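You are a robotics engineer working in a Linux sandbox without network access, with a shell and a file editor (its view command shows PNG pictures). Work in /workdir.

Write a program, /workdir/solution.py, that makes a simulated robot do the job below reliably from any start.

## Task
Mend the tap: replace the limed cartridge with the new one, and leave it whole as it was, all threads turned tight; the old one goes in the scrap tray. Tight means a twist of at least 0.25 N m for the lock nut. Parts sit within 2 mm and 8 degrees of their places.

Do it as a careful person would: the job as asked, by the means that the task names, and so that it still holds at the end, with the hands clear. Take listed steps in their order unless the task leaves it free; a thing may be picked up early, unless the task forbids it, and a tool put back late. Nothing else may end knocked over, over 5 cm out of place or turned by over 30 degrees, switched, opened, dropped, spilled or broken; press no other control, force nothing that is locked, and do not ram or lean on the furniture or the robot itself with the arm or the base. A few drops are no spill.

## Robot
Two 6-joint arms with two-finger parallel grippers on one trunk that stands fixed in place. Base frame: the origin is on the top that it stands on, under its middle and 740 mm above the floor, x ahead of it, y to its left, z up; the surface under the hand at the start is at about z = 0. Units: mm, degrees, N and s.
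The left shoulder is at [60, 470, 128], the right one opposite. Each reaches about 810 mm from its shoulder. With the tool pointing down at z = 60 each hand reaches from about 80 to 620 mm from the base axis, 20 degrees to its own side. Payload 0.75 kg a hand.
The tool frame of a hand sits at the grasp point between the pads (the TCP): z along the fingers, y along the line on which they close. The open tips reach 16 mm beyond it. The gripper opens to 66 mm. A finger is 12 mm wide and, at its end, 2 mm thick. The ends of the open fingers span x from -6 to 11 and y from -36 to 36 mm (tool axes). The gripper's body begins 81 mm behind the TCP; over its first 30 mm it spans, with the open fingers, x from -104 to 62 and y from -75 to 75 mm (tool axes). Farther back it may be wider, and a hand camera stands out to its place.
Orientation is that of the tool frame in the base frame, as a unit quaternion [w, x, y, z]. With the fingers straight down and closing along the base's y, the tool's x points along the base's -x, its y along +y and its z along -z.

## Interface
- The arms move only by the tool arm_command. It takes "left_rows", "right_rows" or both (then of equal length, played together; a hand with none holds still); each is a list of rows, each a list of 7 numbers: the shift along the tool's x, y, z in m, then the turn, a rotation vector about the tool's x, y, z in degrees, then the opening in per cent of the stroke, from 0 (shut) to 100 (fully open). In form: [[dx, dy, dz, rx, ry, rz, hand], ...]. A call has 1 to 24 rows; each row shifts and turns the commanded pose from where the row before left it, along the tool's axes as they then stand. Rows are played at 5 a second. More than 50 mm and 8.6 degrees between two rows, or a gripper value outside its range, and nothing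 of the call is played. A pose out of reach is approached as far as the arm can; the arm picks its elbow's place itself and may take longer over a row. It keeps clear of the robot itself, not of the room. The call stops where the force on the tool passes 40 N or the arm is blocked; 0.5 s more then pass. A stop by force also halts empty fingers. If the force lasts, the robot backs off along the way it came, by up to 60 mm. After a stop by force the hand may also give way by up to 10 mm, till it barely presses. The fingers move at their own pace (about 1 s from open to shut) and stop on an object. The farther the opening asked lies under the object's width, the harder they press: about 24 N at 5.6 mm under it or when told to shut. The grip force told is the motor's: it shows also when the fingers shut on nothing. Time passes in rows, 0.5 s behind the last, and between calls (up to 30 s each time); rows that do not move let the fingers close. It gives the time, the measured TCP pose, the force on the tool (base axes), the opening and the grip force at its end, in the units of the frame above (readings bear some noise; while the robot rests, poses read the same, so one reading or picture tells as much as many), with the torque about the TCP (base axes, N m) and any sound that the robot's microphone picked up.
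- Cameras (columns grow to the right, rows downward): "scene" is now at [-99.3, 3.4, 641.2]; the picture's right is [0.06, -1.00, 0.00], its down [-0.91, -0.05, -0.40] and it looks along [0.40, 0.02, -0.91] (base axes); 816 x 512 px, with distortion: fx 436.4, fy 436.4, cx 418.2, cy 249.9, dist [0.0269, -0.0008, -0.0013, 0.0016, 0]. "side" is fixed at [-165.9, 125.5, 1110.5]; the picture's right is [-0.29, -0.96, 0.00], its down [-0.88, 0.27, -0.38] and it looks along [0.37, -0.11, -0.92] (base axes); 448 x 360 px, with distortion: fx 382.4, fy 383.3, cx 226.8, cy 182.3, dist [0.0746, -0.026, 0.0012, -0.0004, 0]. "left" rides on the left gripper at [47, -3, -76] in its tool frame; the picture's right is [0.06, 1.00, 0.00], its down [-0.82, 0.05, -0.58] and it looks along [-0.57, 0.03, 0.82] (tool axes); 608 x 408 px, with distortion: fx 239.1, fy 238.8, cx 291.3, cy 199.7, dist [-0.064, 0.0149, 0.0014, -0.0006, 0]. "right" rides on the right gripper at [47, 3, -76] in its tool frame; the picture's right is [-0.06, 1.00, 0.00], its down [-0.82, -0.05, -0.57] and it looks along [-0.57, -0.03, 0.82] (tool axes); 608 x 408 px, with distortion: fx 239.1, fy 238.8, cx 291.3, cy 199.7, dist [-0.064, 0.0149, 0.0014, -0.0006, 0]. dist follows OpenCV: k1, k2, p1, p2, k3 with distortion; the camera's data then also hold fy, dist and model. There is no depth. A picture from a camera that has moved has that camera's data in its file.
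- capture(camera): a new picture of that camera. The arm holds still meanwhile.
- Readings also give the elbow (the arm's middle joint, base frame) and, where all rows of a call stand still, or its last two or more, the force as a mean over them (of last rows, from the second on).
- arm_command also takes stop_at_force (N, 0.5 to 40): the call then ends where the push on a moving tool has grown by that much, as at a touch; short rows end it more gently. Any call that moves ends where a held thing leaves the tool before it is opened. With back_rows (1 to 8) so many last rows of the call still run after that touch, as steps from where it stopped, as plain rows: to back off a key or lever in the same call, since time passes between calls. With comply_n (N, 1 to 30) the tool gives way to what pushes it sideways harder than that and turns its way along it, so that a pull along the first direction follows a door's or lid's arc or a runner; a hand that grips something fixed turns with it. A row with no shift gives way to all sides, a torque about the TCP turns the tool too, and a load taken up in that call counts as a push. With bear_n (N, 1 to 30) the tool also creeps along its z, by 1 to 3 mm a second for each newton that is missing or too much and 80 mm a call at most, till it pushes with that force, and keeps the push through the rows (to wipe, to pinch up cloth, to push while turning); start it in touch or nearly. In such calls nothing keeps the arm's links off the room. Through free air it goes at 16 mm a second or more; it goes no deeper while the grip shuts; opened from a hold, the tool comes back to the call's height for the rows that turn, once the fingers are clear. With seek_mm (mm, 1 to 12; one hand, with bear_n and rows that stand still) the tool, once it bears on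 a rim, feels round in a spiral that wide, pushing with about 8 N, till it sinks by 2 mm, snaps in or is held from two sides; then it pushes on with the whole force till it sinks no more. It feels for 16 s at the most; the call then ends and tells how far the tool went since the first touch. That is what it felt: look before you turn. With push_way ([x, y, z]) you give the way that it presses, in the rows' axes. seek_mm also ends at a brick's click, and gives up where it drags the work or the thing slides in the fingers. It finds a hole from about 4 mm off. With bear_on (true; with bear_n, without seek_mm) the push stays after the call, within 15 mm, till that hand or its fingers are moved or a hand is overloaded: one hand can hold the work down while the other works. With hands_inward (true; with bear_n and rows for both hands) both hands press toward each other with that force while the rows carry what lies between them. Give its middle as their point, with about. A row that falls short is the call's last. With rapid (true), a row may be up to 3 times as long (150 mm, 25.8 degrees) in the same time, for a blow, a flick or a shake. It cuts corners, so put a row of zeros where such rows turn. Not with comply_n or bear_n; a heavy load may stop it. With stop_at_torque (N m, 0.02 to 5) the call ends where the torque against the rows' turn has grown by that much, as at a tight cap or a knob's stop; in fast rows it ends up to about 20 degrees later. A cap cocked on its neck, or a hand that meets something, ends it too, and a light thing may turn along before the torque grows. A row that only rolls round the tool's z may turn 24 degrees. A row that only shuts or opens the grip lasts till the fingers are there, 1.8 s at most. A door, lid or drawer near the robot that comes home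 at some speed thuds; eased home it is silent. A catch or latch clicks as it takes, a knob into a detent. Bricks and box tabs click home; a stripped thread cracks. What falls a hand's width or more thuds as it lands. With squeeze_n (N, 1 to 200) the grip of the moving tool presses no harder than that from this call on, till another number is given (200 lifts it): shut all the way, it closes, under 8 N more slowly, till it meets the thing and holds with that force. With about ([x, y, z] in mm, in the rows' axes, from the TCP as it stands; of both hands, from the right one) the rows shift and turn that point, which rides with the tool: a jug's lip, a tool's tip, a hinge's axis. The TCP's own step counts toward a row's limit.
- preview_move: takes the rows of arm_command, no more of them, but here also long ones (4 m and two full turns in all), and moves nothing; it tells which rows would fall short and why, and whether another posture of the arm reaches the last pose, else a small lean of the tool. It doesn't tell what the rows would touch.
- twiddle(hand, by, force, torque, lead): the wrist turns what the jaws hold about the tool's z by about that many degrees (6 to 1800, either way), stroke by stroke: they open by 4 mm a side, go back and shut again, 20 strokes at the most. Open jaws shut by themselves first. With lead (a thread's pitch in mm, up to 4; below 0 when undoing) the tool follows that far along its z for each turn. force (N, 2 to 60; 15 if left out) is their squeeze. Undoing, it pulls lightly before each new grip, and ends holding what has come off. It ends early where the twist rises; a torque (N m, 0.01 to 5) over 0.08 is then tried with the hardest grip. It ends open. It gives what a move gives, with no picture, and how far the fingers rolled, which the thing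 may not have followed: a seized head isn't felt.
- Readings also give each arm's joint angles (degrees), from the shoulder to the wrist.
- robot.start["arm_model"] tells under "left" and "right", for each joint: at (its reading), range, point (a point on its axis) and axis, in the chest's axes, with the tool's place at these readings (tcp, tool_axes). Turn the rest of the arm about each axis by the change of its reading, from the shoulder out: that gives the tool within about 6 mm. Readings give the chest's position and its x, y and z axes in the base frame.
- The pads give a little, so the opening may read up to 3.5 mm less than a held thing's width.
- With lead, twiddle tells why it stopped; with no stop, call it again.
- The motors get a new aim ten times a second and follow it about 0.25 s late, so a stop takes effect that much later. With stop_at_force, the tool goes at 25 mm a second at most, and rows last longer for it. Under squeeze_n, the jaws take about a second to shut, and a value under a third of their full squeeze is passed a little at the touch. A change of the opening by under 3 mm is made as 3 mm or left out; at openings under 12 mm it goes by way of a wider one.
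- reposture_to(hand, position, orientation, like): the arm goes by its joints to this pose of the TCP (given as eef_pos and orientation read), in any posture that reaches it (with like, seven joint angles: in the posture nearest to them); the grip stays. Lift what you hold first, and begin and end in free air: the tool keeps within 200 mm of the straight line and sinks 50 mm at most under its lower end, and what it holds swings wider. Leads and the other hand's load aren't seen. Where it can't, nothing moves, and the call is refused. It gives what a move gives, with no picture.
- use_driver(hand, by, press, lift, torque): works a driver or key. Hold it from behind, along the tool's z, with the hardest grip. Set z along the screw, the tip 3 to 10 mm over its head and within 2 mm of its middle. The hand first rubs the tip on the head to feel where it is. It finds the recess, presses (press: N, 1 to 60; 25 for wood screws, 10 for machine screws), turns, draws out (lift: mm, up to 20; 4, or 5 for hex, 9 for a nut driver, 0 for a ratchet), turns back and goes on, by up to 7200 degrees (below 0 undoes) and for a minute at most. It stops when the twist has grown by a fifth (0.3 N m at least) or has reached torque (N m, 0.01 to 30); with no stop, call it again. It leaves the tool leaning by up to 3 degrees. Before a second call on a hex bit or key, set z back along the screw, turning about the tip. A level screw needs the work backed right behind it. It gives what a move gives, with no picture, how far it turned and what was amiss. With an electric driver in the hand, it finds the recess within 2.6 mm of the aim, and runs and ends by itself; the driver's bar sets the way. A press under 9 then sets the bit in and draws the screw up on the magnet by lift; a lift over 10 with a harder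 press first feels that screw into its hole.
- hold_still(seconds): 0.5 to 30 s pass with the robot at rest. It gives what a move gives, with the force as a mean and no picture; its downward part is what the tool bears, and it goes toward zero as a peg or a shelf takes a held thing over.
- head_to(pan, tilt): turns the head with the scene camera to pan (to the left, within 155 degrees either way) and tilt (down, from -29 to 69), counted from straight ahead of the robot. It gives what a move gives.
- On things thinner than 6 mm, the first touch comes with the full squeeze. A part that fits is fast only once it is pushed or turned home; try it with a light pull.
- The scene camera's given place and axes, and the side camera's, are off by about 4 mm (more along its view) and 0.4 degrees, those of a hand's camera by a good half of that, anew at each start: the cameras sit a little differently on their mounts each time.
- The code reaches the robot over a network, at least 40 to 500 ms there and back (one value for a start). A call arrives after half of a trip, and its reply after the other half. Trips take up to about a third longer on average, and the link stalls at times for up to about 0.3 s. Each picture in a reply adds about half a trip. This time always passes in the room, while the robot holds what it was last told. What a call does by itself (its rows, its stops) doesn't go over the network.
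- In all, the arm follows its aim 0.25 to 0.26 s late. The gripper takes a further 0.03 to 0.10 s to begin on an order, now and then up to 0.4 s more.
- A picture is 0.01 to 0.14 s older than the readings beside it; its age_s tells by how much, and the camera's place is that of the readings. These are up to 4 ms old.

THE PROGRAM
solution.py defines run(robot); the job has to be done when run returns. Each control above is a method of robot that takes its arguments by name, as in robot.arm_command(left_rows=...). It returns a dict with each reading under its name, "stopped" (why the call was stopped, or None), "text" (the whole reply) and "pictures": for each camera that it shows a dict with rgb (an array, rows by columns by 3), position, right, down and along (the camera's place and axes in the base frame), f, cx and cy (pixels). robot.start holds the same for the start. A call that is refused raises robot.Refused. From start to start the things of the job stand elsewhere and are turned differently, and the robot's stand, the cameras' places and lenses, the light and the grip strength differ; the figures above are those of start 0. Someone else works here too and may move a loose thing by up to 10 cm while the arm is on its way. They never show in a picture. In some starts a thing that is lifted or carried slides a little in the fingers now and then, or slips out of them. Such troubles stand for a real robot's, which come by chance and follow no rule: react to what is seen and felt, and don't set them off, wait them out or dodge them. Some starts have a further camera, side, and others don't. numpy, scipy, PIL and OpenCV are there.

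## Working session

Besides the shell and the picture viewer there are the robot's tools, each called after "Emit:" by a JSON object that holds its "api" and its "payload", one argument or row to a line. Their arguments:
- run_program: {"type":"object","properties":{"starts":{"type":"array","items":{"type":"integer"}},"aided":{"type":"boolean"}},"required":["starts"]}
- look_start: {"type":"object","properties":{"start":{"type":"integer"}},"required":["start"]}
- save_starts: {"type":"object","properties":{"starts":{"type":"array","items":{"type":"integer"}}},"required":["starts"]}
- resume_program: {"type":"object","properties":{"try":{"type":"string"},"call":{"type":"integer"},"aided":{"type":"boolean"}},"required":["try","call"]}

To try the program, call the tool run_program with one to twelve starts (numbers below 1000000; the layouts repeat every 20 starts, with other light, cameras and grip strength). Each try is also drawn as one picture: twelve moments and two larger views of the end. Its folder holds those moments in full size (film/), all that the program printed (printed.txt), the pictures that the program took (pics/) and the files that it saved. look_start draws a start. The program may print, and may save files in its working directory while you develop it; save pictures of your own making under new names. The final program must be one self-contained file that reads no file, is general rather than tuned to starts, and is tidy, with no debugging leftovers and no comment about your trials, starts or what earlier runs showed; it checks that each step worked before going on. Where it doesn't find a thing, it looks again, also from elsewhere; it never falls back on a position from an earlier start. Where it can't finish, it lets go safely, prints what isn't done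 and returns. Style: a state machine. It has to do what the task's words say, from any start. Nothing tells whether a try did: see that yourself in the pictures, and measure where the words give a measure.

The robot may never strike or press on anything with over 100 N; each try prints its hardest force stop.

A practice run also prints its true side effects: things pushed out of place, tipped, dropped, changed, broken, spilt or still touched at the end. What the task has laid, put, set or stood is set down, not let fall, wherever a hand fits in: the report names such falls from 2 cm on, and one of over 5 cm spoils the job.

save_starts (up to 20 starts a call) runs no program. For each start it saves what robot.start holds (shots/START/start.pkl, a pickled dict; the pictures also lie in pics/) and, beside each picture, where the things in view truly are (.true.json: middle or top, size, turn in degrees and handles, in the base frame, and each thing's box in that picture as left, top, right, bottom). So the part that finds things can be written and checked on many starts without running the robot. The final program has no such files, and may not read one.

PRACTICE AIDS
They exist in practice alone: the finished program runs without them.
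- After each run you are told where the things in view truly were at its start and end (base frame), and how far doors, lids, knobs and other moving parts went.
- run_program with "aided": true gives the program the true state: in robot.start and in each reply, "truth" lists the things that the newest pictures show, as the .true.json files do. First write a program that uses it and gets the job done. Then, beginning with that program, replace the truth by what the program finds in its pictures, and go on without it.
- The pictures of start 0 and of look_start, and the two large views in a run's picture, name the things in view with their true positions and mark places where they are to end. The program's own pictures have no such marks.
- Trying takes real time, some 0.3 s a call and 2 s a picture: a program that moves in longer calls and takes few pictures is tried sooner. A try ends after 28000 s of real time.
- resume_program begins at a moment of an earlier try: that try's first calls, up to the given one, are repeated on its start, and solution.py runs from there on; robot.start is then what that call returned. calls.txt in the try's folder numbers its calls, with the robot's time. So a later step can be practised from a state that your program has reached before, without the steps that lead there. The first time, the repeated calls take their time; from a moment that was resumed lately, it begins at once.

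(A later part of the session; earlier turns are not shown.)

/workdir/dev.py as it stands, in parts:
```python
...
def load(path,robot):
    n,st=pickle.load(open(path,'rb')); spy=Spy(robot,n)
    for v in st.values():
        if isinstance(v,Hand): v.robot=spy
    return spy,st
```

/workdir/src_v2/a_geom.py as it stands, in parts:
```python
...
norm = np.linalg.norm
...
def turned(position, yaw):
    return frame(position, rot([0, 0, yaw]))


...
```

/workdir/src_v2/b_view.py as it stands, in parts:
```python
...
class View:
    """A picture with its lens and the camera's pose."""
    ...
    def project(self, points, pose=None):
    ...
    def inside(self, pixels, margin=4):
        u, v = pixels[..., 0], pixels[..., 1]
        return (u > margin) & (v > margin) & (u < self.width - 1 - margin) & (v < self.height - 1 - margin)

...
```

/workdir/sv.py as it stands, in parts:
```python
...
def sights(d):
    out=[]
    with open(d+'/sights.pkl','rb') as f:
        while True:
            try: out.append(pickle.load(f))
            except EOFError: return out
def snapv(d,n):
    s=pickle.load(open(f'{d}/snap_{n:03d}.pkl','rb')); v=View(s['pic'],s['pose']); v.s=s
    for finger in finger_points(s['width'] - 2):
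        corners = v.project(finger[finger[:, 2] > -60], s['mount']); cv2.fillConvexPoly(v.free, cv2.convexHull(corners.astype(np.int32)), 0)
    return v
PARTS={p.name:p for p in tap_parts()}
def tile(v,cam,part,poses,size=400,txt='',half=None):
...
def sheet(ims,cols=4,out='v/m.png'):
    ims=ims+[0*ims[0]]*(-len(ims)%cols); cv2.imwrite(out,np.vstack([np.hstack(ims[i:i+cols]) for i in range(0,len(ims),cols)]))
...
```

```bash
cd /workdir && sed -n 300,570p src/f_job.py; cat tail_dev.py; cat lg.sh; cat build.py
```

```text
        def possible(spots):
            return self.table.gap(spots + 8 * UP, part) > 3

        below = at_height(self.hand.pose, 0)[:3, 3]
        if part is self.new:
            return find_blue_cartridge(view, below, 170, possible)
        if part.dots:
            pose = sight_dots(view, view.pose, part, frame(below), 150, 1.0)
            return pose[:3, 3] if pose is not None and possible(pose[:3, 3]) else None
        shifts, scores = search_outline(view, view.pose, part.shape, frame(below), (110, 140, 0), 1.6)
        scores *= possible(below + shifts) * view.shows(view.project(below + shifts))
        for k in np.argsort(-scores)[:30]:
            if scores[k] > 0.2 and looks_like(view, view.pose, part, frame(below + shifts[k])):
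                return below + shifts[k]
        return None

    def locate(self, part):
        """Find a part on the table: where it was last seen, else round about, and from several sides."""
        hand, yaw = self.hand, yaw_of(part.pose) + 180
        places = [(part.pose[:3, 3] * [1, 1, 0] + [x, y, 0], yaw) for x, y in SEARCH_ROUND]
        hints = []
        while places:
            place, yaw = places.pop(0)
            view = self.hover(place, yaw)
            if view is None:
                continue
            pose = sight(view, view.pose, part, turned(place, yaw_of(self.table.tap)), 14 + 2 * hand.doubt, hand.doubt)
            if pose is not None and (part.dots or looks_like(view, view.pose, part, pose)):
                part.pose = levelled(pose)
                return
            hint = self.glimpse(view, part)
            if hint is not None:
                looks = sum(norm(hint - other) < 25 for other in hints)
                hints.append(hint)
                if looks < 3:
                    places.insert(0, (hint, yaw_of(hand.pose) + (75 if looks else 0)))
        raise Trouble(f"the {part.name} is not to be found")

    def best_turn(self, part, opening):
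        """How far to turn the hand from its usual way on a part, to have room there."""
        options = []
        for turn in range(-170, 181, 10):
            goal = part.pose @ part.grasp(turn)
            room = self.table.room_for_hand(goal, opening, part)
            options.append((abs(turn) / 10 + 10 * (abs(turn) > 20) + 6 * max(0, 9 - room), turn, goal))
        for _, turn, goal in sorted(options, key=lambda option: option[0]):
            if self.hand.reaches(goal):
                return turn
        raise Trouble(f"the {part.name} is out of reach")

    def look_again(self, part, reach):
        """From close above, see that a part is still where it was, and better its pose."""
        view = self.hand.look()
        pose = sight(view, view.pose, part, part.pose, reach, 2 + self.hand.doubt)
        if pose is not None and abs(wrap(yaw_of(pose) - yaw_of(part.pose))) < 25:
            part.pose = levelled(pose)
        elif pose is not None or not (part.dots and shows_a_dot(view, part, 2 + self.hand.doubt)):
            raise Trouble(f"the {part.name} has been moved")

    def fetch(self):
        """Find a part on the table and pick it up."""
        hand, part = self.hand, self.part
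        hand.grip(STROKE)
        self.locate(part)
        opening = min(STROKE, part.width + 18)
        grasp = part.grasp(self.best_turn(part, opening))

        def come_down(lift):
            if not hand.feel(shifted(part.pose @ grasp, lift * UP), step=min(lift, 15)):
                raise Trouble(f"something is in the way to the {part.name}")

        hand.travel(at_height(part.pose @ grasp, TRAVEL))
        come_down(max(part.height + TIPS + 22 - part.grip, 45))
        self.look_again(part, 8 + hand.doubt)
        hand.grip(opening)
        come_down(part.height + TIPS + 4 - part.grip)
        self.look_again(part, 3 + hand.doubt / 2)
        come_down(7)
        goal = (part.pose @ grasp)[:3, 3]
        hand.lower(goal - 12 * UP * (part.height < TIPS))
        if hand.position[2] > goal[2] + 2 + hand.doubt:
            raise Trouble(f"the fingers ran into the {part.name}")
        self.close_on(part, part.pose)
        hand.load, part.place = part, "hand"
        self.step_clear(part)
        hand.rise()
        return self.choose

    def step_clear(self, part):
        """Draw a part that was just taken from beside or under its neighbour."""
        def room(shift):
            return self.table.gap(apply(part.pose, circle(part.radius, 20.0, 24)) + shift).min()

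        if room(0) < 6:
            shift = max((9 * unit(angle) for angle in range(0, 360, 20)), key=room)
            self.hand.move(shifted(self.hand.pose, shift + 3 * UP), step=3)

    # ------------------------------------------------------------ putting parts away

    def measure_held(self, part):
        """See how the part sits in the fingers. Returns whether it was made out."""
        hand = self.hand
        view = hand.look()
        guess = frame(part.held[:3, 3], np.diag([1.0, -1, -1]))
        if part.dots:
            pose = sight_dots(view, hand.mount, part, guess, 10, 5)
            if pose is not None and part is self.new:
                pose = cartridge_tilt(view, hand.mount, part, pose)
        else:
            pose = sight_round(view, hand.mount, part, guess, 5, 4, tilts=(0, -6, 6, -12, 12))
        if pose is not None:
            part.held = pose
        return pose is not None

    def set_down(self, spot, place="table"):
        """Stand the held part on a spot, and let go."""
        hand = self.hand
        part = hand.load
        goal = spot @ inv(part.held)
        if not hand.reaches(goal):
            goal = spot @ inv(frame(part.held[:3, 3], np.diag([1.0, -1, -1])))
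        hand.travel(at_height(goal, TRAVEL))
        if hand.feel(shifted(goal, (7 + hand.doubt) * UP), step=12):
            hand.lower(spot[:3, 3] - 30 * UP, part.held[:3, 3])
        if self.foot() > spot[2, 3] + 4 + 1.5 * hand.doubt:
            self.table.litter.append(spot[:3, 3])
            raise Trouble(f"something lies where the {part.name} was to stand")
        part.pose, part.place, hand.load = at_height(levelled(hand.pose @ part.held), spot[2, 3]), place, None
        if not part.dots:
            part.pose = turned(part.pose[:3, 3], yaw_of(spot))
        hand.grip(part.width + 18)
        hand.rise()

    def park(self):
        """Stand the held part on a free spot of the table, turned as it is in the tap."""
        hand, part = self.hand, self.part
        self.measure_held(part)
        self.set_down(self.table.free_spot(part, [(hand, inv(part.held)), (hand, part.grasp())]))
        return self.choose

    def landing(self):
        """Where in the tray the hand can stand the cartridge that it holds, or None."""
        hand, part, tray = self.hand, self.old, self.table.tray
        nearer = unit(heading(hand.arm.shoulder - tray[:3, 3]))
        for shift, turn in itertools.product((0, 18), TURNS):
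            spot = turned(tray[:3, 3] + shift * nearer + TRAY_FLOOR * UP, yaw_of(self.table.tap) + turn)
            goal = spot @ inv(part.held)
            if hand.reaches(shifted(goal, -15 * nearer)) and self.table.room_for_hand(goal, STROKE, "tray") > 20:
                return spot
        return None

    def scrap(self):
        """Stand the limed cartridge in the tray, or leave it where the other hand can take it."""
        hand, part, table = self.hand, self.old, self.table
        self.measure_held(part)
        for _ in range(4):
            spot = self.landing()
            if spot is None:
                other = self.helper if hand is self.worker else self.worker
                self.set_down(table.free_spot(part, [(hand, inv(part.held)), (other, part.grasp())], TURNS))
                self.change_hands(other)
                return self.choose
            hand.travel(at_height(spot @ inv(part.held), TRAVEL))
            tray = find_tray(hand.look(), spot[:3, 3], 130)
            if tray is None:
                self.look_for_tray()
                continue
            moved = norm((tray[:3, 3] - table.tray[:3, 3])[:2])
            if moved < 12 + 1.5 * hand.doubt:
                self.set_down(spot, "tray")
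                self.change_hands(self.worker)
                return self.choose
            table.tray = tray
        raise Trouble("the tray is not to be found")

    def look_for_tray(self):
        self.stand_aside(self.hand)
        tray = find_tray(View(self.robot.capture(camera="scene")["pictures"]["scene"]), [250, 0], 400)
        if tray is not None:
            self.table.tray = tray

    def change_hands(self, hand):
        if hand is not self.hand:
            self.stand_aside(self.hand)
            self.hand = hand

    # ------------------------------------------------------------ putting parts on

    def foot(self):
        """How high the held part's foot is."""
        return (self.hand.pose @ self.part.held)[2, 3]

    def fit(self):
        """Lower the held part on to the tap, feeling for the way where it catches."""
        hand, part = self.hand, self.part
        hand.travel(at_height(self.seated(part) @ part.grasp(), TRAVEL))
        if not self.measure_held(part) or tilt_of(part.held) > 9 or abs(wrap(heading(part.held[:3, 0]))) > 28:
            self.park()
            raise Trouble(f"the {part.name} has to be taken anew")
        rest = THREAD_START if part is self.nut else part.seat
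        point, axis = part.held[:3, 3], self.axis[:3, 3]
        for over in (30, 18, 9):
            if self.foot() > part.catch + over + 2:
                if not hand.feel(self.axis @ frame((part.catch + over) * UP) @ inv(part.held), force=9, step=5):
                    break
        hand.lower(axis + (part.catch + 2) * UP, point)
        for attempt in range(7):
            twist = 12 if part is self.nut else min(1.5 * attempt, 3 if part is self.lever else 8)
            hand.grope(axis, point, 2 + 0.5 * attempt, twist)
            if self.foot() < part.catch - 2.5:
                hand.lower(axis + (rest - 2) * UP, point)
            if self.foot() < rest + (4.5 if part is self.nut else 2.5):
                break
        else:
            hand.rise()
            raise Trouble(f"the {part.name} does not go on")
        if part.dots:
            hand.bear(10 if part is self.lever else 5, 6)
        hand.load, part.pose, part.place = None, self.axis @ frame(max(rest, self.foot()) * UP), "loose on the tap"
        hand.grip(part.width + 16)
        if part is self.nut:
            self.wound = 0.0
            return self.tighten
        return self.inspect

    def inspect(self):
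        """The dots show whether the cartridge or the lever is down in its place and turned as it should be."""
        part = self.part
        if part is self.new and not self.find_axis(part):
            raise Trouble("the new cartridge is not in its place")
        if part is self.lever:
            pose = self.sight_on_tap(part, part.seat)
            if pose is None or pose[2, 3] > part.seat + 3 or abs(wrap(yaw_of(pose) - yaw_of(self.axis))) > 7:
                raise Trouble("the lever is not in its place")
        part.place, part.pose = "tap", None
        return self.choose

    def twist(self, by):
        """Roll the wrist a little, and read the twist that then stands."""
        self.hand.send([[0, 0, 0, 0, 0, by]] + [[0] * 6] * 3)
        return self.hand.moment[2]

    def tighten(self):
        """Screw the lock nut down in strokes of the wrist, till the twist shows that it is tight."""
        hand, nut = self.hand, self.nut
        start = WRIST_SWING * np.sign(hand.arm.axes[5, 2])
        self.threaded, idle = True, []
        for stroke in range(8):
            self.regrip_nut(start, max(THREAD_START - self.wound / 270, nut.seat))
            stopped = hand.roll(2 * WRIST_SWING - 36, 12, bear_n=2, stop_at_torque=0.25)
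            self.wound += abs(hand.q[5] - start)
            if not stopped:
                idle.append(self.twist(3))
                continue
            friction, twists = np.clip(np.median(idle or [0.1]), 0.0, 0.25), [0.0]
            while len(twists) < 13 and twists[-1] < TIGHT:
                twists.append(self.twist(3) - friction)
            if twists[-1] < TIGHT and np.median(twists[-5:]) < TIGHT_AT_LEAST:
                continue
            self.twist(-2)
            hand.grip(nut.width + 18)
            if self.wound < THREAD_LENGTH:
                break
            nut.place, nut.pose = "tap", None
            return self.choose
        raise Trouble("the lock nut does not screw home")


def run(robot):
    Job(robot).run()


# ================================================================ development harness
import pickle, time, traceback, os
np.set_printoptions(suppress=True, linewidth=220, precision=2)
_out = None
def log(*a):
    global _out
    if _out is None: _out = open('out.txt', 'w')
    print(*a, file=_out, flush=True)
USUAL = ('stopped','text','time','truth','pictures','chest position','chest axes','head pan, tilt','arm_model')
class Spy:
    def __init__(s, r, n=0): s.r = r; s.n = n; s.start = r.start; s.Refused = r.Refused; s.truth = {}; s.last = r.start
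    def __getattr__(s, k):
        f = getattr(s.r, k)
        def g(**a):
            s.n += 1; r = f(**a); s.last = r
            for t in r.get('truth') or []: s.truth[t['name']] = t
            return r
        return g
JOB = None
def rel(p):
    return p if JOB is None or JOB.axis is None else p - JOB.axis[:3, 3]
def pp(T, absolute=False):
    if T is None: return None
    return f"{(T[:3,3] if absolute else rel(T[:3,3])).round(1)}{np.degrees(T[:2,2]).round(1)} y{yaw_of(T):.1f}".replace('  ',' ').replace('  ',' ').replace('[ ','[').replace(' ]',']')
_send = Hand.send
def send(h, rows, **o):
    try:
        return _send(h, rows, **o)
    finally:
        ex = {k: v for k, v in h.reply.items() if k not in USUAL and not k.startswith(('left_', 'right_')) and 'joints allow' not in k}
        oo = ' '.join(f"{k.replace('stop_at_','s')}={v:g}" for k, v in o.items() if np.isscalar(v))
        log(f" [{h.robot.n}] {h.side[0]}{len(rows)} {oo} {pp(h.pose)} F={h.force.round(0).astype(int)} Mz={h.moment[2]} w={h.width}", (h.reply['stopped'] or '').replace('stopped in ','STOP ')[:60], str(ex or '')[:200])
Hand.send = send
_look = Hand.look
def look(h):
    v = _look(h); r = h.robot.last; pic = r['pictures'][h.side]; n = h.robot.n
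    pickle.dump(dict(pic=pic, pose=v.pose, tool=h.pose, mount=h.mount, q=h.q, width=h.width, truth=r.get('truth'), axis=JOB.axis, side=h.side), open(f'snap_{n:03d}.pkl', 'wb'))
    cv2.imwrite(f'snap_{n:03d}.png', pic['rgb'][:, :, ::-1]); v.n = n
    log(f"  [{n}] LOOK", *[f"{t['name']}={rel(np.array(t.get('centre', t.get('top')))).round(1)}/{t.get('yaw')}" for t in r.get('truth') or [] if JOB.plan and t['name'].replace('tap ', '') == JOB.part.name.replace('new ', '')])
    return v
Hand.look = look
def spy_on(name, tell):
    f = globals()[name]
    def g(*a, **k):
        r = f(*a, **k); log('     ', name, tell(f, a, k, r))
        if name.startswith('sight_') and hasattr(a[0], 'n'):
            with open('sights.pkl', 'ab') as o: pickle.dump((name, a[0].n, a[1], a[2].name, a[3:], k, r), o)
        return r
    globals()[name] = g
spy_on('sight_dots', lambda f, a, k, r: f"{a[2].name}: {pp(r, a[1] is not a[0].pose)}")
spy_on('sight_round', lambda f, a, k, r: f"{a[2].name}: {pp(r, a[1] is not a[0].pose)} {getattr(sight_round, 'info', '')}")
spy_on('cartridge_tilt', lambda f, a, k, r: pp(r, True))
spy_on('find_tray', lambda f, a, k, r: pp(r))
spy_on('find_blue_cartridge', lambda f, a, k, r: f"{None if r is None else rel(r)} {getattr(find_blue_cartridge, 'score', '')}")
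spy_on('calibrate', lambda f, a, k, r: f"{pp(r, True)} off={a[0].offsets} mount={calibrate.x[6:12]} res={getattr(calibrate, 'res', 0):.3f}")
def checkpoint(job):
    spy = job.robot
    job.robot = None; job.__dict__.pop('look_round', None)
    for h in job.hands: h.robot = None
    scene, job.scene = job.scene, None
    pickle.dump((spy.n, job), open(f'ck_{spy.n:03d}.pkl', 'wb'))
    job.robot, job.scene = spy, scene
    for h in job.hands: h.robot = spy
def traced(name):
    f = getattr(Job, name)
    def g(job, *a):
        log(f"== {name} {job.part.name if job.plan else ''} (call {job.robot.n}, t={job.hand.reply['time']:.0f})")
        if name in CHECKPOINTS and job.plan: job.resume_at = name; checkpoint(job)
        try:
            return f(job, *a)
        except Exception as e:
            log('!! TROUBLE', type(e).__name__, e)
            if not isinstance(e, Trouble): log(traceback.format_exc())
            raise
    setattr(Job, name, g)
CHECKPOINTS = ('recover', 'pull', 'unscrew', 'fetch', 'scrap', 'fit', 'tighten', 'right_up')
for name in CHECKPOINTS + ('park', 'inspect', 'look_round', 'survey', 'finish', 'give_up'):
    if hasattr(Job, name): traced(name)
Job.g = lambda s: None
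class Loader(pickle.Unpickler):
    def find_class(s, m, n):
        return globals()[n] if n in ('Job', 'Hand', 'Part', 'Table', 'Kinematics', 'View') else super().find_class(m, n)
def run(robot):
    global JOB
    import sys, types
    if __name__ not in sys.modules or not hasattr(sys.modules[__name__], 'Job'):
        m = types.ModuleType(__name__); m.__dict__.update(globals()); sys.modules[__name__] = m
    if RESUME:
        n, JOB = Loader(open(RESUME, 'rb')).load(); JOB.robot = Spy(robot, n)
        for h in JOB.hands: h.robot = JOB.robot
        for a, b in zip(JOB.parts, tap_parts()):
            for k, v in vars(b).items():
                if k not in ('place', 'pose', 'held') and (not hasattr(a, k) or k in ('shape','grip','catch','seat','width','dots')): setattr(a, k, v)
        JOB.look_round = getattr(JOB, JOB.resume_at)
        EXTRA(JOB)
    else:
        JOB = Job(Spy(robot))
    JOB.run()
def EXTRA(job): pass
#!/bin/bash
# lg.sh run start [pattern-from] [lines]: brief log
if [ -z "$2" ]; then for f in /workdir/runs/$1_*/out.txt; do echo "## $f"; grep -a '^==\|^!!' $f | sed 's/== //g;s/(call //g;s/, t=.*//;s/pressure //;s/ cover//;s/lock //;s/ cartridge//;s/TROUBLE Trouble//' | cut -c1-90 | tr '\n' ';' ; echo; done
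else awk -v p="$3" '$0 ~ p {f=1} f' /workdir/runs/$1_start$2/out.txt | head -${4:-60} | cut -c1-${5:-175}; fi
"""build.py final | dev [checkpoint] [extra.py]"""
import sys,glob,os
src=open('/workdir/header.txt').read()+''.join(open(f).read() for f in sorted(glob.glob('/workdir/src/*.py')))
if sys.argv[1]=='dev':
    ck=os.path.abspath(sys.argv[2]) if len(sys.argv)>2 and sys.argv[2]!='-' else None
    src+=open('/workdir/tail_dev.py').read()+f'RESUME = {ck!r}\n'
    if len(sys.argv)>3: src+=open(sys.argv[3]).read()
compile(src,'solution.py','exec')
open('/workdir/solution.py','w').write(src)
```

```bash
cd /workdir && cp -r src src_v3 && ./lg.sh 042; ./lg.sh 042 0 '== fetch new' 90 170 | sed 's/  */ /g' | grep -v '^ \[[0-9]*\] l[0-9]' | head -70
```

```text
## /workdir/runs/042_start0/out.txt
look_round lever 0;survey lever 0;pull lever 16;park lever 24;pull dome 34;park dome 44;unscrew nut 55;pull nut 98;park nut 106;pull ring 115;park ring 127;pull limed 138;scrap limed 147;fetch limed 161;!!  the fingers missed the limed;recover limed 175;fetch limed 177;scrap limed 193;fetch new 216;!!  the new is not to be found;recover new 245;fetch new 246;!!  the new is not to be found;recover new 274;fetch new 275;!!  the new has been moved;recover new 302;fetch new 304;fit new 336;!!  the new does not go on;recover new 366;fit new 366;park new 368;!!  the new has to be taken anew;recover new 378;fetch new 379;fit new 394;inspect new 416;fetch ring 419;fit ring 438;inspect ring 451;fetch nut 451;fit nut 467;tighten nut 479;fetch dome 549;fit dome 566;inspect dome 583;fetch lever 583;fit lever 599;inspect lever 612;finish  615;
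## /workdir/runs/042_start12/out.txt
look_round lever 0;survey lever 0;pull lever 16;park lever 25;pull dome 37;park dome 47;unscrew nut 57;pull nut 100;park nut 108;pull ring 119;park ring 130;pull limed 141;scrap limed 151;fetch limed 163;scrap limed 178;fetch new 197;fit new 213;inspect new 235;fetch ring 238;fit ring 258;inspect ring 270;fetch nut 270;fit nut 286;tighten nut 298;fetch dome 344;fit dome 362;inspect dome 384;fetch lever 384;fit lever 400;inspect lever 412;finish  415;
## /workdir/runs/042_start2/out.txt
look_round lever 0;survey lever 0;pull lever 17;park lever 25;pull dome 37;park dome 47;unscrew nut 58;pull nut 101;park nut 109;pull ring 119;park ring 130;pull limed 141;scrap limed 150;fetch limed 162;scrap limed 180;fetch new 199;fit new 215;!!  the new does not go on;recover new 262;fit new 262;inspect new 291;fetch ring 294;fit ring 312;inspect ring 332;fetch nut 332;fit nut 349;tighten nut 370;fetch dome 418;fit dome 435;inspect dome 453;fetch lever 453;fit lever 469;inspect lever 489;finish  492;
## /workdir/runs/042_start5/out.txt
look_round lever 0;survey lever 0;pull lever 16;park lever 24;pull dome 36;park dome 45;unscrew nut 56;pull nut 100;park nut 106;pull ring 117;park ring 129;pull limed 140;scrap limed 149;fetch limed 163;!!  something is in the way to the limed;recover limed 173;fetch limed 175;scrap limed 191;fetch new 209;fit new 225;park new 228;!!  the new has to be taken anew;recover new 236;fetch new 237;fit new 252;inspect new 295;fetch ring 298;!!  the ring has been moved;recover ring 308;fetch ring 310;!!  the ring is not to be found;recover ring 325;fetch ring 326;!!  the ring is not to be found;recover ring 341;fetch ring 342;!!  the ring is not to be found;recover ring 357;fetch ring 358;!!  the ring is not to be found;recover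 ring 373;fetch ring 374;!!  the ring is not to be found;recover ring 389;fetch ring 390;!!  the ring is not to be found;give_up ring 405;
## /workdir/runs/042_start7/out.txt
look_round lever 0;survey lever 0;pull lever 16;park lever 24;pull dome 34;park dome 43;unscrew nut 53;pull nut 104;park nut 112;pull ring 120;park ring 132;pull limed 143;scrap limed 152;fetch limed 165;scrap limed 180;fetch new 199;fit new 215;!!  the new does not go on;recover new 255;fit new 256;!!  the new does not go on;recover new 297;fit new 298;inspect new 318;fetch ring 321;fit ring 339;inspect ring 354;fetch nut 354;fit nut 370;tighten nut 382;fetch dome 431;fit dome 448;inspect dome 463;fetch lever 463;fit lever 479;inspect lever 492;finish  495;
## /workdir/runs/042_start9/out.txt
look_round lever 0;survey lever 0;pull lever 16;park lever 25;!!  the lever slipped out of the fingers;recover lever 28;pull dome 30;park dome 40;unscrew nut 50;pull nut 93;park nut 102;pull ring 111;park ring 122;pull limed 132;scrap limed 141;fetch new 155;fit new 171;inspect new 203;fetch ring 206;fit ring 224;inspect ring 239;fetch nut 239;fit nut 255;tighten nut 267;fetch dome 318;fit dome 335;inspect dome 353;fetch lever 353;fit lever 369;inspect lever 383;finish  386;
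== fetch new cartridge (call 216, t=285)
 [220] LOOK cartridge=[38.8 85.3 40. ]/58.0
 sight_dots new cartridge: None
 find_blue_cartridge [22.04 73.5 0. ] 0.2086946666240692
 [222] LOOK cartridge=[38.8 85.3 40. ]/58.0
 sight_dots new cartridge: None
 find_blue_cartridge [23.74 74.69 0. ] 0.23436293005943298
 [224] LOOK cartridge=[38.8 85.3 40. ]/58.0
 sight_dots new cartridge: None
 find_blue_cartridge [21.81 75.33 0. ] 0.17181608080863953
 [226] LOOK cartridge=[38.8 85.3 40. ]/58.0
 sight_dots new cartridge: None
 find_blue_cartridge [22.82 78.24 0. ] 0.3010469377040863
 [229] LOOK cartridge=[38.8 85.3 40. ]/58.0
 sight_dots new cartridge: None
 find_blue_cartridge [23.93 67.64 0. ] 0.14479979872703552
 [231] LOOK cartridge=[38.8 85.3 40. ]/58.0
 sight_dots new cartridge: None
 find_blue_cartridge None 0.03219124674797058
 [233] LOOK cartridge=[38.8 85.3 40. ]/58.0
 sight_dots new cartridge: None
 find_blue_cartridge [16.93 68.15 0. ] 0.14015918970108032
 [235] LOOK cartridge=[38.8 85.3 40. ]/58.0
 sight_dots new cartridge: None
 find_blue_cartridge [25.31 85.65 0. ] 0.39778581261634827
 [237] LOOK cartridge=[38.8 85.3 40. ]/58.0
 sight_dots new cartridge: None
 find_blue_cartridge [37.22 73.88 0. ] 0.048010025173425674
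 [239] LOOK cartridge=[38.8 85.3 40. ]/58.0
 sight_dots new cartridge: None
 find_blue_cartridge None 0.026006881147623062
 [241] LOOK cartridge=[38.8 85.3 40. ]/58.0
 sight_dots new cartridge: None
 find_blue_cartridge None 0.016368916258215904
 [243] LOOK cartridge=[38.8 85.3 40. ]/58.0
 sight_dots new cartridge: None
 find_blue_cartridge [55.69 16.18 0. ] 0.052085768431425095
 [245] LOOK cartridge=[38.8 85.3 40. ]/58.0
 sight_dots new cartridge: None
 find_blue_cartridge [25.37 76.81 0. ] 0.2956429123878479
!! TROUBLE Trouble the new cartridge is not to be found
== recover new cartridge (call 245, t=408)
== fetch new cartridge (call 246, t=410)
 [249] LOOK cartridge=[38.8 85.3 40. ]/58.0
 sight_dots new cartridge: None
 find_blue_cartridge [22.32 71.78 0. ] 0.2045484334230423
 [251] LOOK cartridge=[38.8 85.3 40. ]/58.0
 sight_dots new cartridge: None
 find_blue_cartridge [23.05 74.34 0. ] 0.23417913913726807
 [253] LOOK cartridge=[38.8 85.3 40. ]/58.0
 sight_dots new cartridge: None
 find_blue_cartridge [22.91 75.57 0. ] 0.17532403767108917
 [255] LOOK cartridge=[38.8 85.3 40. ]/58.0
 sight_dots new cartridge: None
 find_blue_cartridge [24.1 77.48 0. ] 0.30332985520362854
 [258] LOOK cartridge=[38.8 85.3 40. ]/58.0
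 sight_dots new cartridge: None
 find_blue_cartridge [25.22 69.24 0. ] 0.14936046302318573
 [260] LOOK cartridge=[38.8 85.3 40. ]/58.0
 sight_dots new cartridge: None
 find_blue_cartridge None 0.03329741582274437
 [262] LOOK cartridge=[38.8 85.3 40. ]/58.0
 sight_dots new cartridge: None
 find_blue_cartridge [16.19 68.98 0. ] 0.13681091368198395
```

```bash
cd /workdir && cat sv.py; cat t20.py; ls; ls runs | tail -12; cat shots/0/pics/000_scene.true.json | head -80
```

```text
"""sv.py run start n1 n2 ... : show sightings (crop round the result/guess)"""
from dev import *
import sys
def sights(d):
    out=[]
    with open(d+'/sights.pkl','rb') as f:
        while True:
            try: out.append(pickle.load(f))
            except EOFError: return out
def snapv(d,n):
    s=pickle.load(open(f'{d}/snap_{n:03d}.pkl','rb')); v=View(s['pic'],s['pose']); v.s=s
    for finger in finger_points(s['width'] - 2):
        corners = v.project(finger[finger[:, 2] > -60], s['mount']); cv2.fillConvexPoly(v.free, cv2.convexHull(corners.astype(np.int32)), 0)
    return v
PARTS={p.name:p for p in tap_parts()}
def tile(v,cam,part,poses,size=400,txt='',half=None):
    c=v.project(apply(poses[0],[0,0,part.height/2]),cam); e=norm(v.project(apply(poses[0],circle(part.radius,part.height/2)),cam)-c,axis=1).max()
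    h=half or e*1.7; k=size/(2*h); M=np.array([[k,0,size/2-k*c[0]],[0,k,size/2-k*c[1]]])
    im=cv2.warpAffine((255*(np.clip(v.rgb,0,255)/255)**.75).astype(np.uint8)[:,:,::-1],M,(size,size),flags=cv2.INTER_CUBIC)
    for pose,col in zip(poses,[(0,255,0),(0,0,255),(255,255,0)]):
        if pose is None: continue
        loc=inv(pose)@cam
        if part.shape: pts,_,seen=outline(part.shape,loc[:3,3]); pts=pts[seen]
        else: pts=np.vstack([[[0,part.dots[0]/2,part.dots[1]],[0,-part.dots[0]/2,part.dots[1]]],circle(part.radius,0)])
        for p in v.project(pts,loc): cv2.circle(im,tuple((M@[*p,1]).round().astype(int)),1,col,-1)
    cv2.putText(im,txt,(3,14),0,.5,(0,255,255),1); return im
def sheet(ims,cols=4,out='v/m.png'):
    ims=ims+[0*ims[0]]*(-len(ims)%cols); cv2.imwrite(out,np.vstack([np.hstack(ims[i:i+cols]) for i in range(0,len(ims),cols)]))
if __name__=='__main__':
    d=f'runs/{sys.argv[1]}_start{sys.argv[2]}'; ns=list(map(int,sys.argv[3:])); ims=[]
    for name,n,cam,pn,a,k,r in sights(d):
        if n in ns: ims.append(tile(snapv(d,n),cam,PARTS[pn],[r,None] if r is not None else [a[0],a[0]],txt=f'{n} {pn}'))
    sheet(ims,min(4,len(ims)))
"""re-run all saved sightings, report the changed ones"""
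from sv import *
import sys
kind=sys.argv[1]; ims=[]; tot=0
for d in sorted(glob.glob('runs/0[3-9]*')):
    if not os.path.exists(d+'/sights.pkl') or d[5:8] in ('036','037','038','039','040','041'): continue
    if len(sys.argv)>2 and d[5:8] not in sys.argv[2:]: continue
    for name,n,cam,pn,a,k,r in sights(d):
        if name!=kind or not os.path.exists(f'{d}/snap_{n:03d}.pkl'): continue
        try: v=snapv(d,n)
        except KeyError: continue
        tot+=1
        r2=globals()[name](v,cam,PARTS[pn],*a,**k)
        if (r is None)!=(r2 is None) or (r is not None and norm((r-r2)[:3,3])>1.0):
            print(len(ims),d[5:],n,pn,None if r is None else (r-a[0])[:3,3].round(1),None if r2 is None else (r2-a[0])[:3,3].round(1),a[1:3],getattr(sight_round,'info',''))
            ims.append(tile(v,cam,PARTS[pn],[r2,None] if r2 is not None else [a[0],a[0]],size=260,txt=f'{len(ims)} {n} {pn}'))
print(tot)
if ims: sheet(ims[:24],6)
__pycache__
build.py
cams.pkl
dev.py
dev_old.py
fingers.pkl
header.txt
lg.sh
lib0.py
meas.pkl
meas2.pkl
mont.py
pics
plot.py
runs
shots
solution.py
src
src_old
src_v2
src_v3
start0
sv.py
t1.py
t10.py
t11.py
t12.py
t13.py
t14.py
t15.py
t16.py
t17.py
t18.py
t19.py
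t2.py
t20.py
t21.py
t22.py
t23.py
t24.py
t25.py
t3.py
t4.py
t5.py
t6.py
t7.py
t8.py
t9.py
tail_dev.py
v
vis.py
x1.py
x2.py
x3.py
x4.py
036_start9
037_start9
038_start9
039_start9
040_start9
041_start9
042_start0
042_start12
042_start2
042_start5
042_start7
042_start9
{"time_s": 0.0, "things": [{"name": "cartridge", "centre": [274.0, 257.0, 40.0], "size": [35.0, 35.0, 80.0], "yaw": 58.0, "tilt": 19, "foot_top_z": [-5.0, 85.0], "box": [263, 160, 296, 204]}, {"name": "dome cover", "centre": [238.0, 170.0, 95.0], "size": [54.0, 54.0, 38.0], "yaw": -90.0, "tilt": 0, "foot_top_z": [76.0, 115.0], "box": [299, 167, 339, 206]}, {"name": "tap lever", "centre": [204.0, 170.0, 132.0], "size": [44.0, 111.0, 33.0], "yaw": -90.0, "tilt": 3, "foot_top_z": [112.0, 151.0], "box": [294, 154, 331, 224]}, {"name": "scrap tray", "top": [226.0, -127.0, 4.0], "size": [136.0, 116.0], "yaw": -107.0}, {"name": "toilet roll", "centre": [418.0, -450.0, 49.0], "size": [110.0, 95.0, 98.0], "yaw": -11.0, "tilt": 0, "foot_top_z": [0.0, 98.0], "box": [655, 77, 758, 167]}, {"name": "leaflet", "centre": [485.0, 219.0, 133.0], "size": [420.0, 193.0, 265.0], "yaw": -103.0, "tilt": 0, "foot_top_z": [0.0, 265.0], "box": [175, -18, 443, 164]}]}
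```

```bash
cd /workdir && python3 - <<'E'
import json,glob
for s in range(40):
    f=f'shots/{s}/pics/000_scene.true.json'
    try: t=json.load(open(f))['things']
    except Exception as e: print(s,e); continue
    c=[x for x in t if x['name']=='cartridge']
    print(s,[(x['centre'],x['yaw'],x['tilt']) for x in c],[(x['name'],x['centre'][:2],x['size']) for x in t if x['name'] not in ('cartridge','dome cover','tap lever','scrap tray','leaflet')])
E
python3 sv.py 042 0 220 222 224 226 229 235 245 302
```

```text
0 [([274.0, 257.0, 40.0], 58.0, 19)] [('toilet roll', [418.0, -450.0], [110.0, 95.0, 98.0])]
1 [([276.0, 255.0, 40.0], -128.0, 0)] [('toilet roll', [418.0, -500.0], [110.0, 95.0, 98.0]), ('airer arm', [498.0, -220.0], [127.0, 19.0, 11.0])]
2 [([270.0, 116.0, 40.0], -53.0, 0)] []
3 [([199.0, 155.0, 40.0], 49.0, 0)] [('toilet roll', [518.0, -500.0], [110.0, 95.0, 98.0])]
4 [([414.0, 127.0, 40.0], 58.0, 0)] []
5 [([145.0, 218.0, 40.0], 123.0, 0)] [('toilet roll', [418.0, -450.0], [110.0, 95.0, 98.0])]
6 [([94.0, 196.0, 40.0], -95.0, 0)] [('toilet roll', [368.0, -550.0], [110.0, 95.0, 98.0]), ('airer arm', [448.0, -270.0], [127.0, 19.0, 11.0])]
7 [([195.0, 272.0, 40.0], -146.0, 0)] [('toilet roll', [468.0, -500.0], [110.0, 95.0, 98.0])]
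8 [([293.0, 163.0, 40.0], 29.0, 0)] [('airer arm', [448.0, -270.0], [127.0, 19.0, 11.0])]
9 [([340.0, 116.0, 40.0], 75.0, 0)] [('toilet roll', [418.0, -450.0], [110.0, 95.0, 98.0])]
10 [([240.0, 143.0, 40.0], 48.0, 0)] [('toilet roll', [518.0, -450.0], [110.0, 95.0, 98.0])]
11 [([344.0, 105.0, 40.0], -157.0, 0)] []
12 [([82.0, 215.0, 40.0], 89.0, 0)] [('toilet roll', [418.0, -500.0], [110.0, 95.0, 98.0]), ('airer arm', [498.0, -220.0], [127.0, 19.0, 11.0])]
13 [([221.0, 274.0, 40.0], -34.0, 0)] [('toilet roll', [518.0, -500.0], [110.0, 95.0, 98.0])]
14 [([400.0, 49.0, 40.0], -55.0, 0)] [('toilet roll', [518.0, -450.0], [110.0, 95.0, 98.0])]
15 [([189.0, 105.0, 40.0], 149.0, 9)] [('airer arm', [498.0, -320.0], [127.0, 19.0, 11.0])]
16 [([303.0, 162.0, 40.0], 114.0, 0)] []
17 [([207.0, 380.0, 40.0], -162.0, 0)] [('toilet roll', [468.0, -450.0], [110.0, 95.0, 98.0])]
18 [([312.0, 359.0, 40.0], -54.0, 0)] [('toilet roll', [468.0, -400.0], [110.0, 95.0, 98.0])]
19 [([216.0, 109.0, 40.0], -117.0, 0)] [('airer arm', [548.0, -320.0], [127.0, 19.0, 11.0])]
20 [([274.0, 257.0, 40.0], 58.0, 19)] [('toilet roll', [418.0, -450.0], [110.0, 95.0, 98.0])]
21 [([276.0, 255.0, 40.0], -128.0, 0)] [('toilet roll', [418.0, -500.0], [110.0, 95.0, 98.0]), ('airer arm', [498.0, -220.0], [127.0, 19.0, 11.0])]
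22 [([270.0, 116.0, 40.0], -53.0, 0)] []
23 [([199.0, 155.0, 40.0], 49.0, 0)] [('toilet roll', [518.0, -500.0], [110.0, 95.0, 98.0])]
24 [([414.0, 127.0, 40.0], 58.0, 0)] []
25 [([145.0, 218.0, 40.0], 123.0, 0)] [('toilet roll', [418.0, -450.0], [110.0, 95.0, 98.0])]
26 [([94.0, 196.0, 40.0], -95.0, 0)] [('toilet roll', [368.0, -550.0], [110.0, 95.0, 98.0]), ('airer arm', [448.0, -270.0], [127.0, 19.0, 11.0])]
27 [([195.0, 272.0, 40.0], -146.0, 0)] [('toilet roll', [468.0, -500.0], [110.0, 95.0, 98.0])]
28 [([293.0, 163.0, 40.0], 29.0, 0)] [('airer arm', [448.0, -270.0], [127.0, 19.0, 11.0])]
29 [([340.0, 116.0, 40.0], 75.0, 0)] [('toilet roll', [418.0, -450.0], [110.0, 95.0, 98.0])]
30 [([240.0, 143.0, 40.0], 48.0, 0)] [('toilet roll', [518.0, -450.0], [110.0, 95.0, 98.0])]
31 [([344.0, 105.0, 40.0], -157.0, 0)] []
32 [([82.0, 215.0, 40.0], 89.0, 0)] [('toilet roll', [418.0, -500.0], [110.0, 95.0, 98.0]), ('airer arm', [498.0, -220.0], [127.0, 19.0, 11.0])]
33 [([221.0, 274.0, 40.0], -34.0, 0)] [('toilet roll', [518.0, -500.0], [110.0, 95.0, 98.0])]
34 [([400.0, 49.0, 40.0], -55.0, 0)] [('toilet roll', [518.0, -450.0], [110.0, 95.0, 98.0])]
35 [([189.0, 105.0, 40.0], 149.0, 9)] [('airer arm', [498.0, -320.0], [127.0, 19.0, 11.0])]
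36 [([303.0, 162.0, 40.0], 114.0, 0)] []
37 [([207.0, 380.0, 40.0], -162.0, 0)] [('toilet roll', [468.0, -450.0], [110.0, 95.0, 98.0])]
38 [([312.0, 359.0, 40.0], -54.0, 0)] [('toilet roll', [468.0, -400.0], [110.0, 95.0, 98.0])]
39 [([216.0, 109.0, 40.0], -117.0, 0)] []
```

View /workdir/v/m.png

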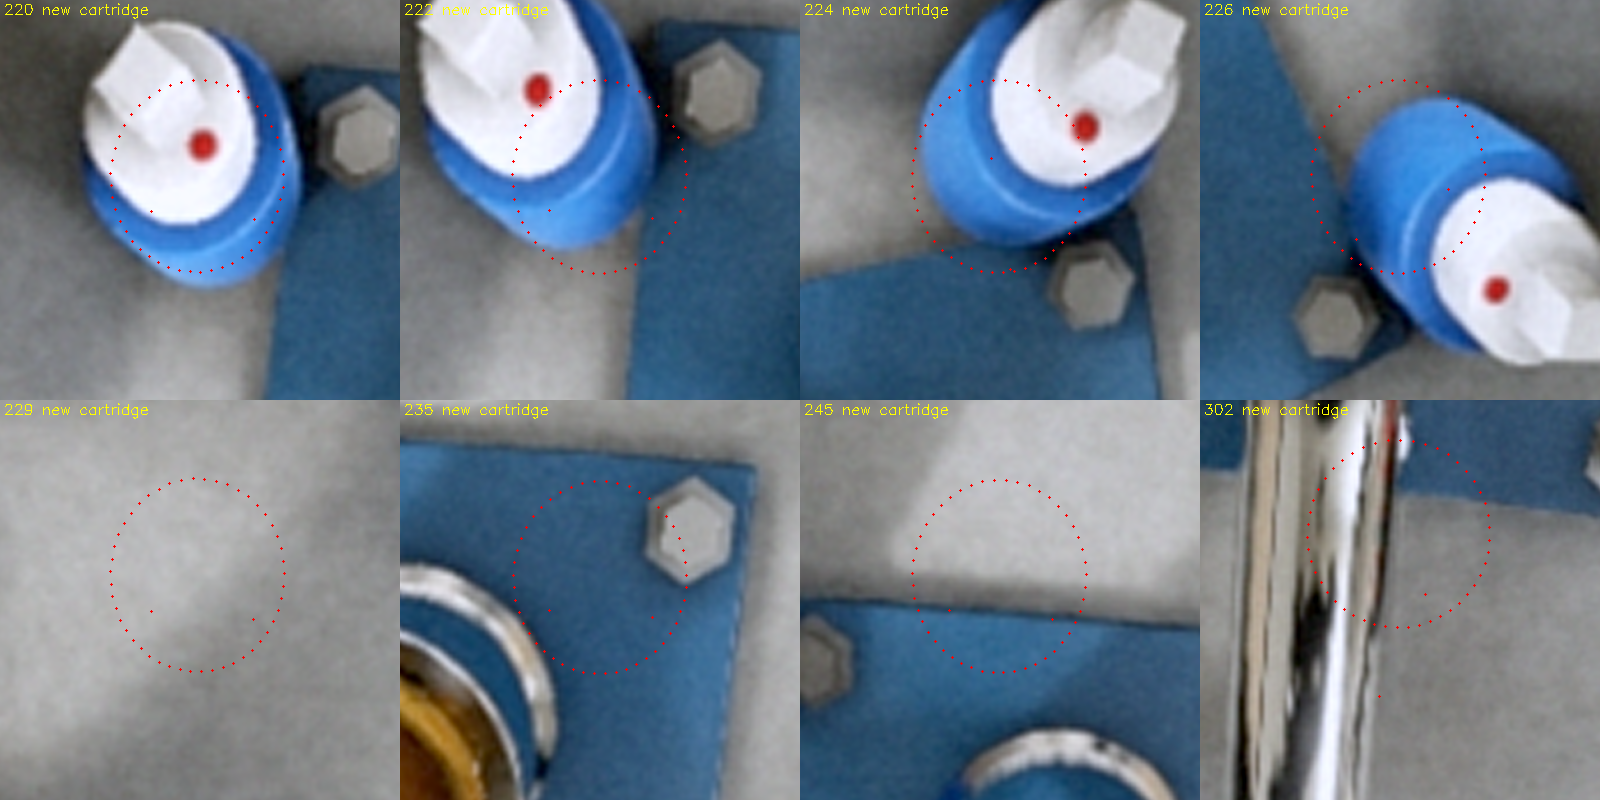

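```bash
cd /workdir && cat dev.py && cat > t26.py <<'E'
from sv import *
# all views in which the new cartridge is seen from the side, with truth
ims=[]
for d in sorted(glob.glob('runs/042_*')):
    for f in sorted(glob.glob(d+'/snap_*.pkl')):
        n=int(f[-7:-4]); s=pickle.load(open(f,'rb'))
        t=[x for x in s['truth'] or [] if x['name']=='cartridge']
        if not t or t[0]['centre'][2]>42 or s['side']!='left' or n<16: continue
        c=np.array(t[0]['centre']); e=s['pose'][:3,3]-c
        ang=np.degrees(np.arctan2(norm(e[:2]),e[2]))
        v=View(s['pic'],s['pose']); p=v.project(c)
        if ang>33 and v.inside(p,50): ims.append((norm(e),ang,d,n,t[0]))
ims.sort(key=lambda x:x[0]); out=[]
for dist,ang,d,n,t in ims[:12]:
    v=snapv(d,n); pose=turned(np.array(t['centre'])-[0,0,40],t['yaw']+90)
    out.append(tile(v,v.pose,PARTS['new cartridge'],[pose],txt=f"{d[9:]} {n} {dist:.0f} {ang:.0f} y{t['yaw']}",half=None))
sheet(out,4); print(len(ims))
E
python3 t26.py
```

```text
"""development helpers: logging, checkpoints"""
import os,pickle,glob,numpy as np
for f in sorted(glob.glob('/workdir/src/*.py')): exec(compile(open(f).read(),f,'exec'))
np.set_printoptions(suppress=True,linewidth=220,precision=2)
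_out=None
def log(*a):
    global _out
    if _out is None: _out=open('out.txt','w')
    print(*a,file=_out,flush=True)
class Spy:
    def __init__(s,r,n=0): s.r=r; s.n=n; s.start=r.start; s.Refused=r.Refused; s.views=[]; s.truth={}
    def __getattr__(s,k):
        f=getattr(s.r,k)
        def g(**a):
            s.n+=1; r=f(**a)
            for t in r.get('truth') or []: s.truth[t['name']]=t
            return r
        return g
USUAL=('stopped','text','time','truth','pictures','chest position','chest axes','head pan, tilt','arm_model')
def show(h,tag='',org=(0,0,0)):
    T=h.pose; ex={k:v for k,v in h.reply.items() if k not in USUAL and not k.startswith(('left_','right_')) and 'joints allow' not in k}
    log(f"[{h.robot.n}] {tag} p={(T[:3,3]-org).round(1)} tilt={np.degrees(T[:2,2]).round(1)} yaw={yaw_of(T):.1f} F={h.force.round(0)} Mz={h.moment[2]} w={h.width}",h.reply['stopped'] or '',ex or '')
def snap(h,tag):
    r=h.robot.capture(camera=h.side); pic=r['pictures'][h.side]
    v=View(pic,h.pose@h.mount); v.q=h.q
    pickle.dump(dict(pic=pic,pose=v.pose,tool=h.pose,q=h.q,width=h.width,truth=r.get('truth')),open(f'snap_{tag}.pkl','wb')); cv2.imwrite(f'snap_{tag}.png',pic['rgb'][:,:,::-1])
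    return v
def save(name,spy,**st):
    hs=[v for v in st.values() if isinstance(v,Hand)]
    for h in hs: h.robot=None
    pickle.dump((spy.n,st),open(f'ck_{name}.pkl','wb')); log('CHECKPOINT',name,'call',spy.n)
    for h in hs: h.robot=spy
def load(path,robot):
    n,st=pickle.load(open(path,'rb')); spy=Spy(robot,n)
    for v in st.values():
        if isinstance(v,Hand): v.robot=spy
    return spy,st
40
```

View /workdir/v/m.png

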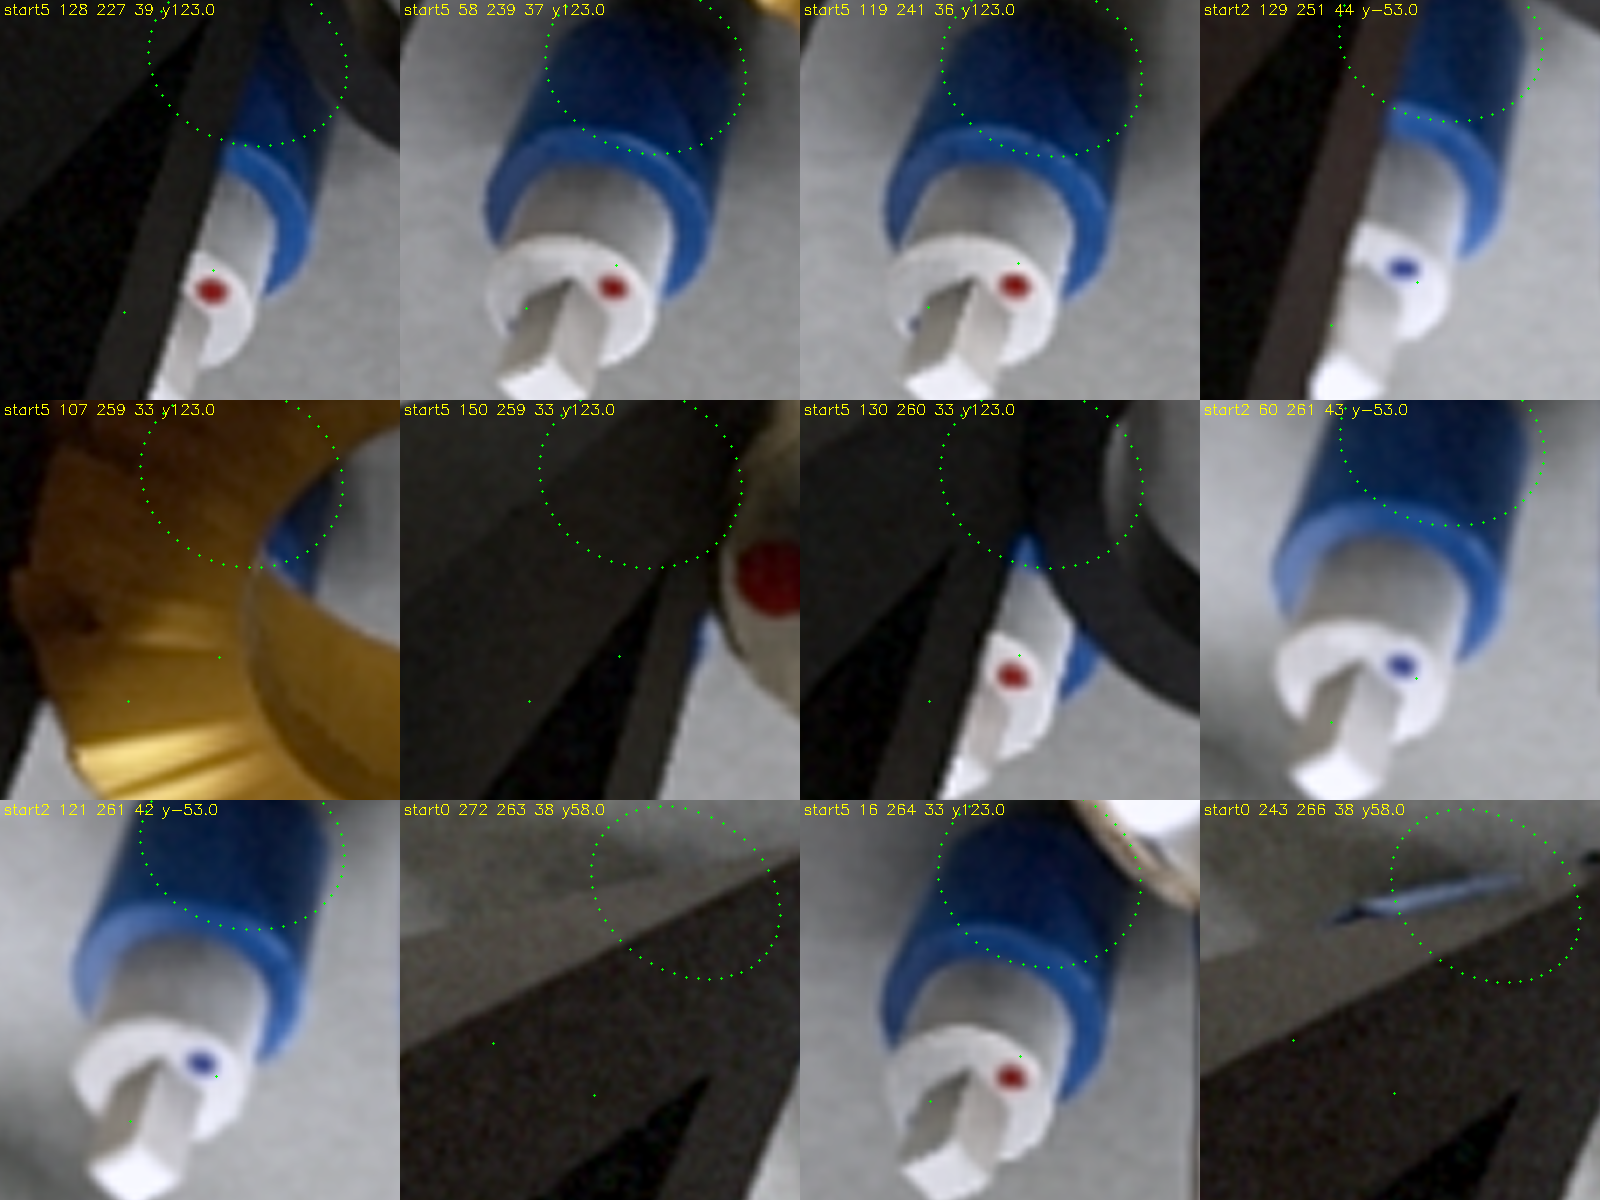

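```bash
cd /workdir && cat > t27.py <<'E'
from sv import *
ims=[]
for d in ['runs/042_start0','runs/042_start5','runs/042_start12']:
    for name,n,cam,pn,a,k,r in sights(d):
        if 'cartridge' in pn and name=='sight_dots' and r is not None and n>140:
            if pn.startswith('new') and len(ims)%9<6: continue
            ims.append(tile(snapv(d,n),cam,PARTS[pn],[r],size=260,txt=f'{d[9:]} {n} {pn[:3]}'))
print(len(ims)); sheet(ims[:24],6)
E
python3 t27.py
```

```text
23
```

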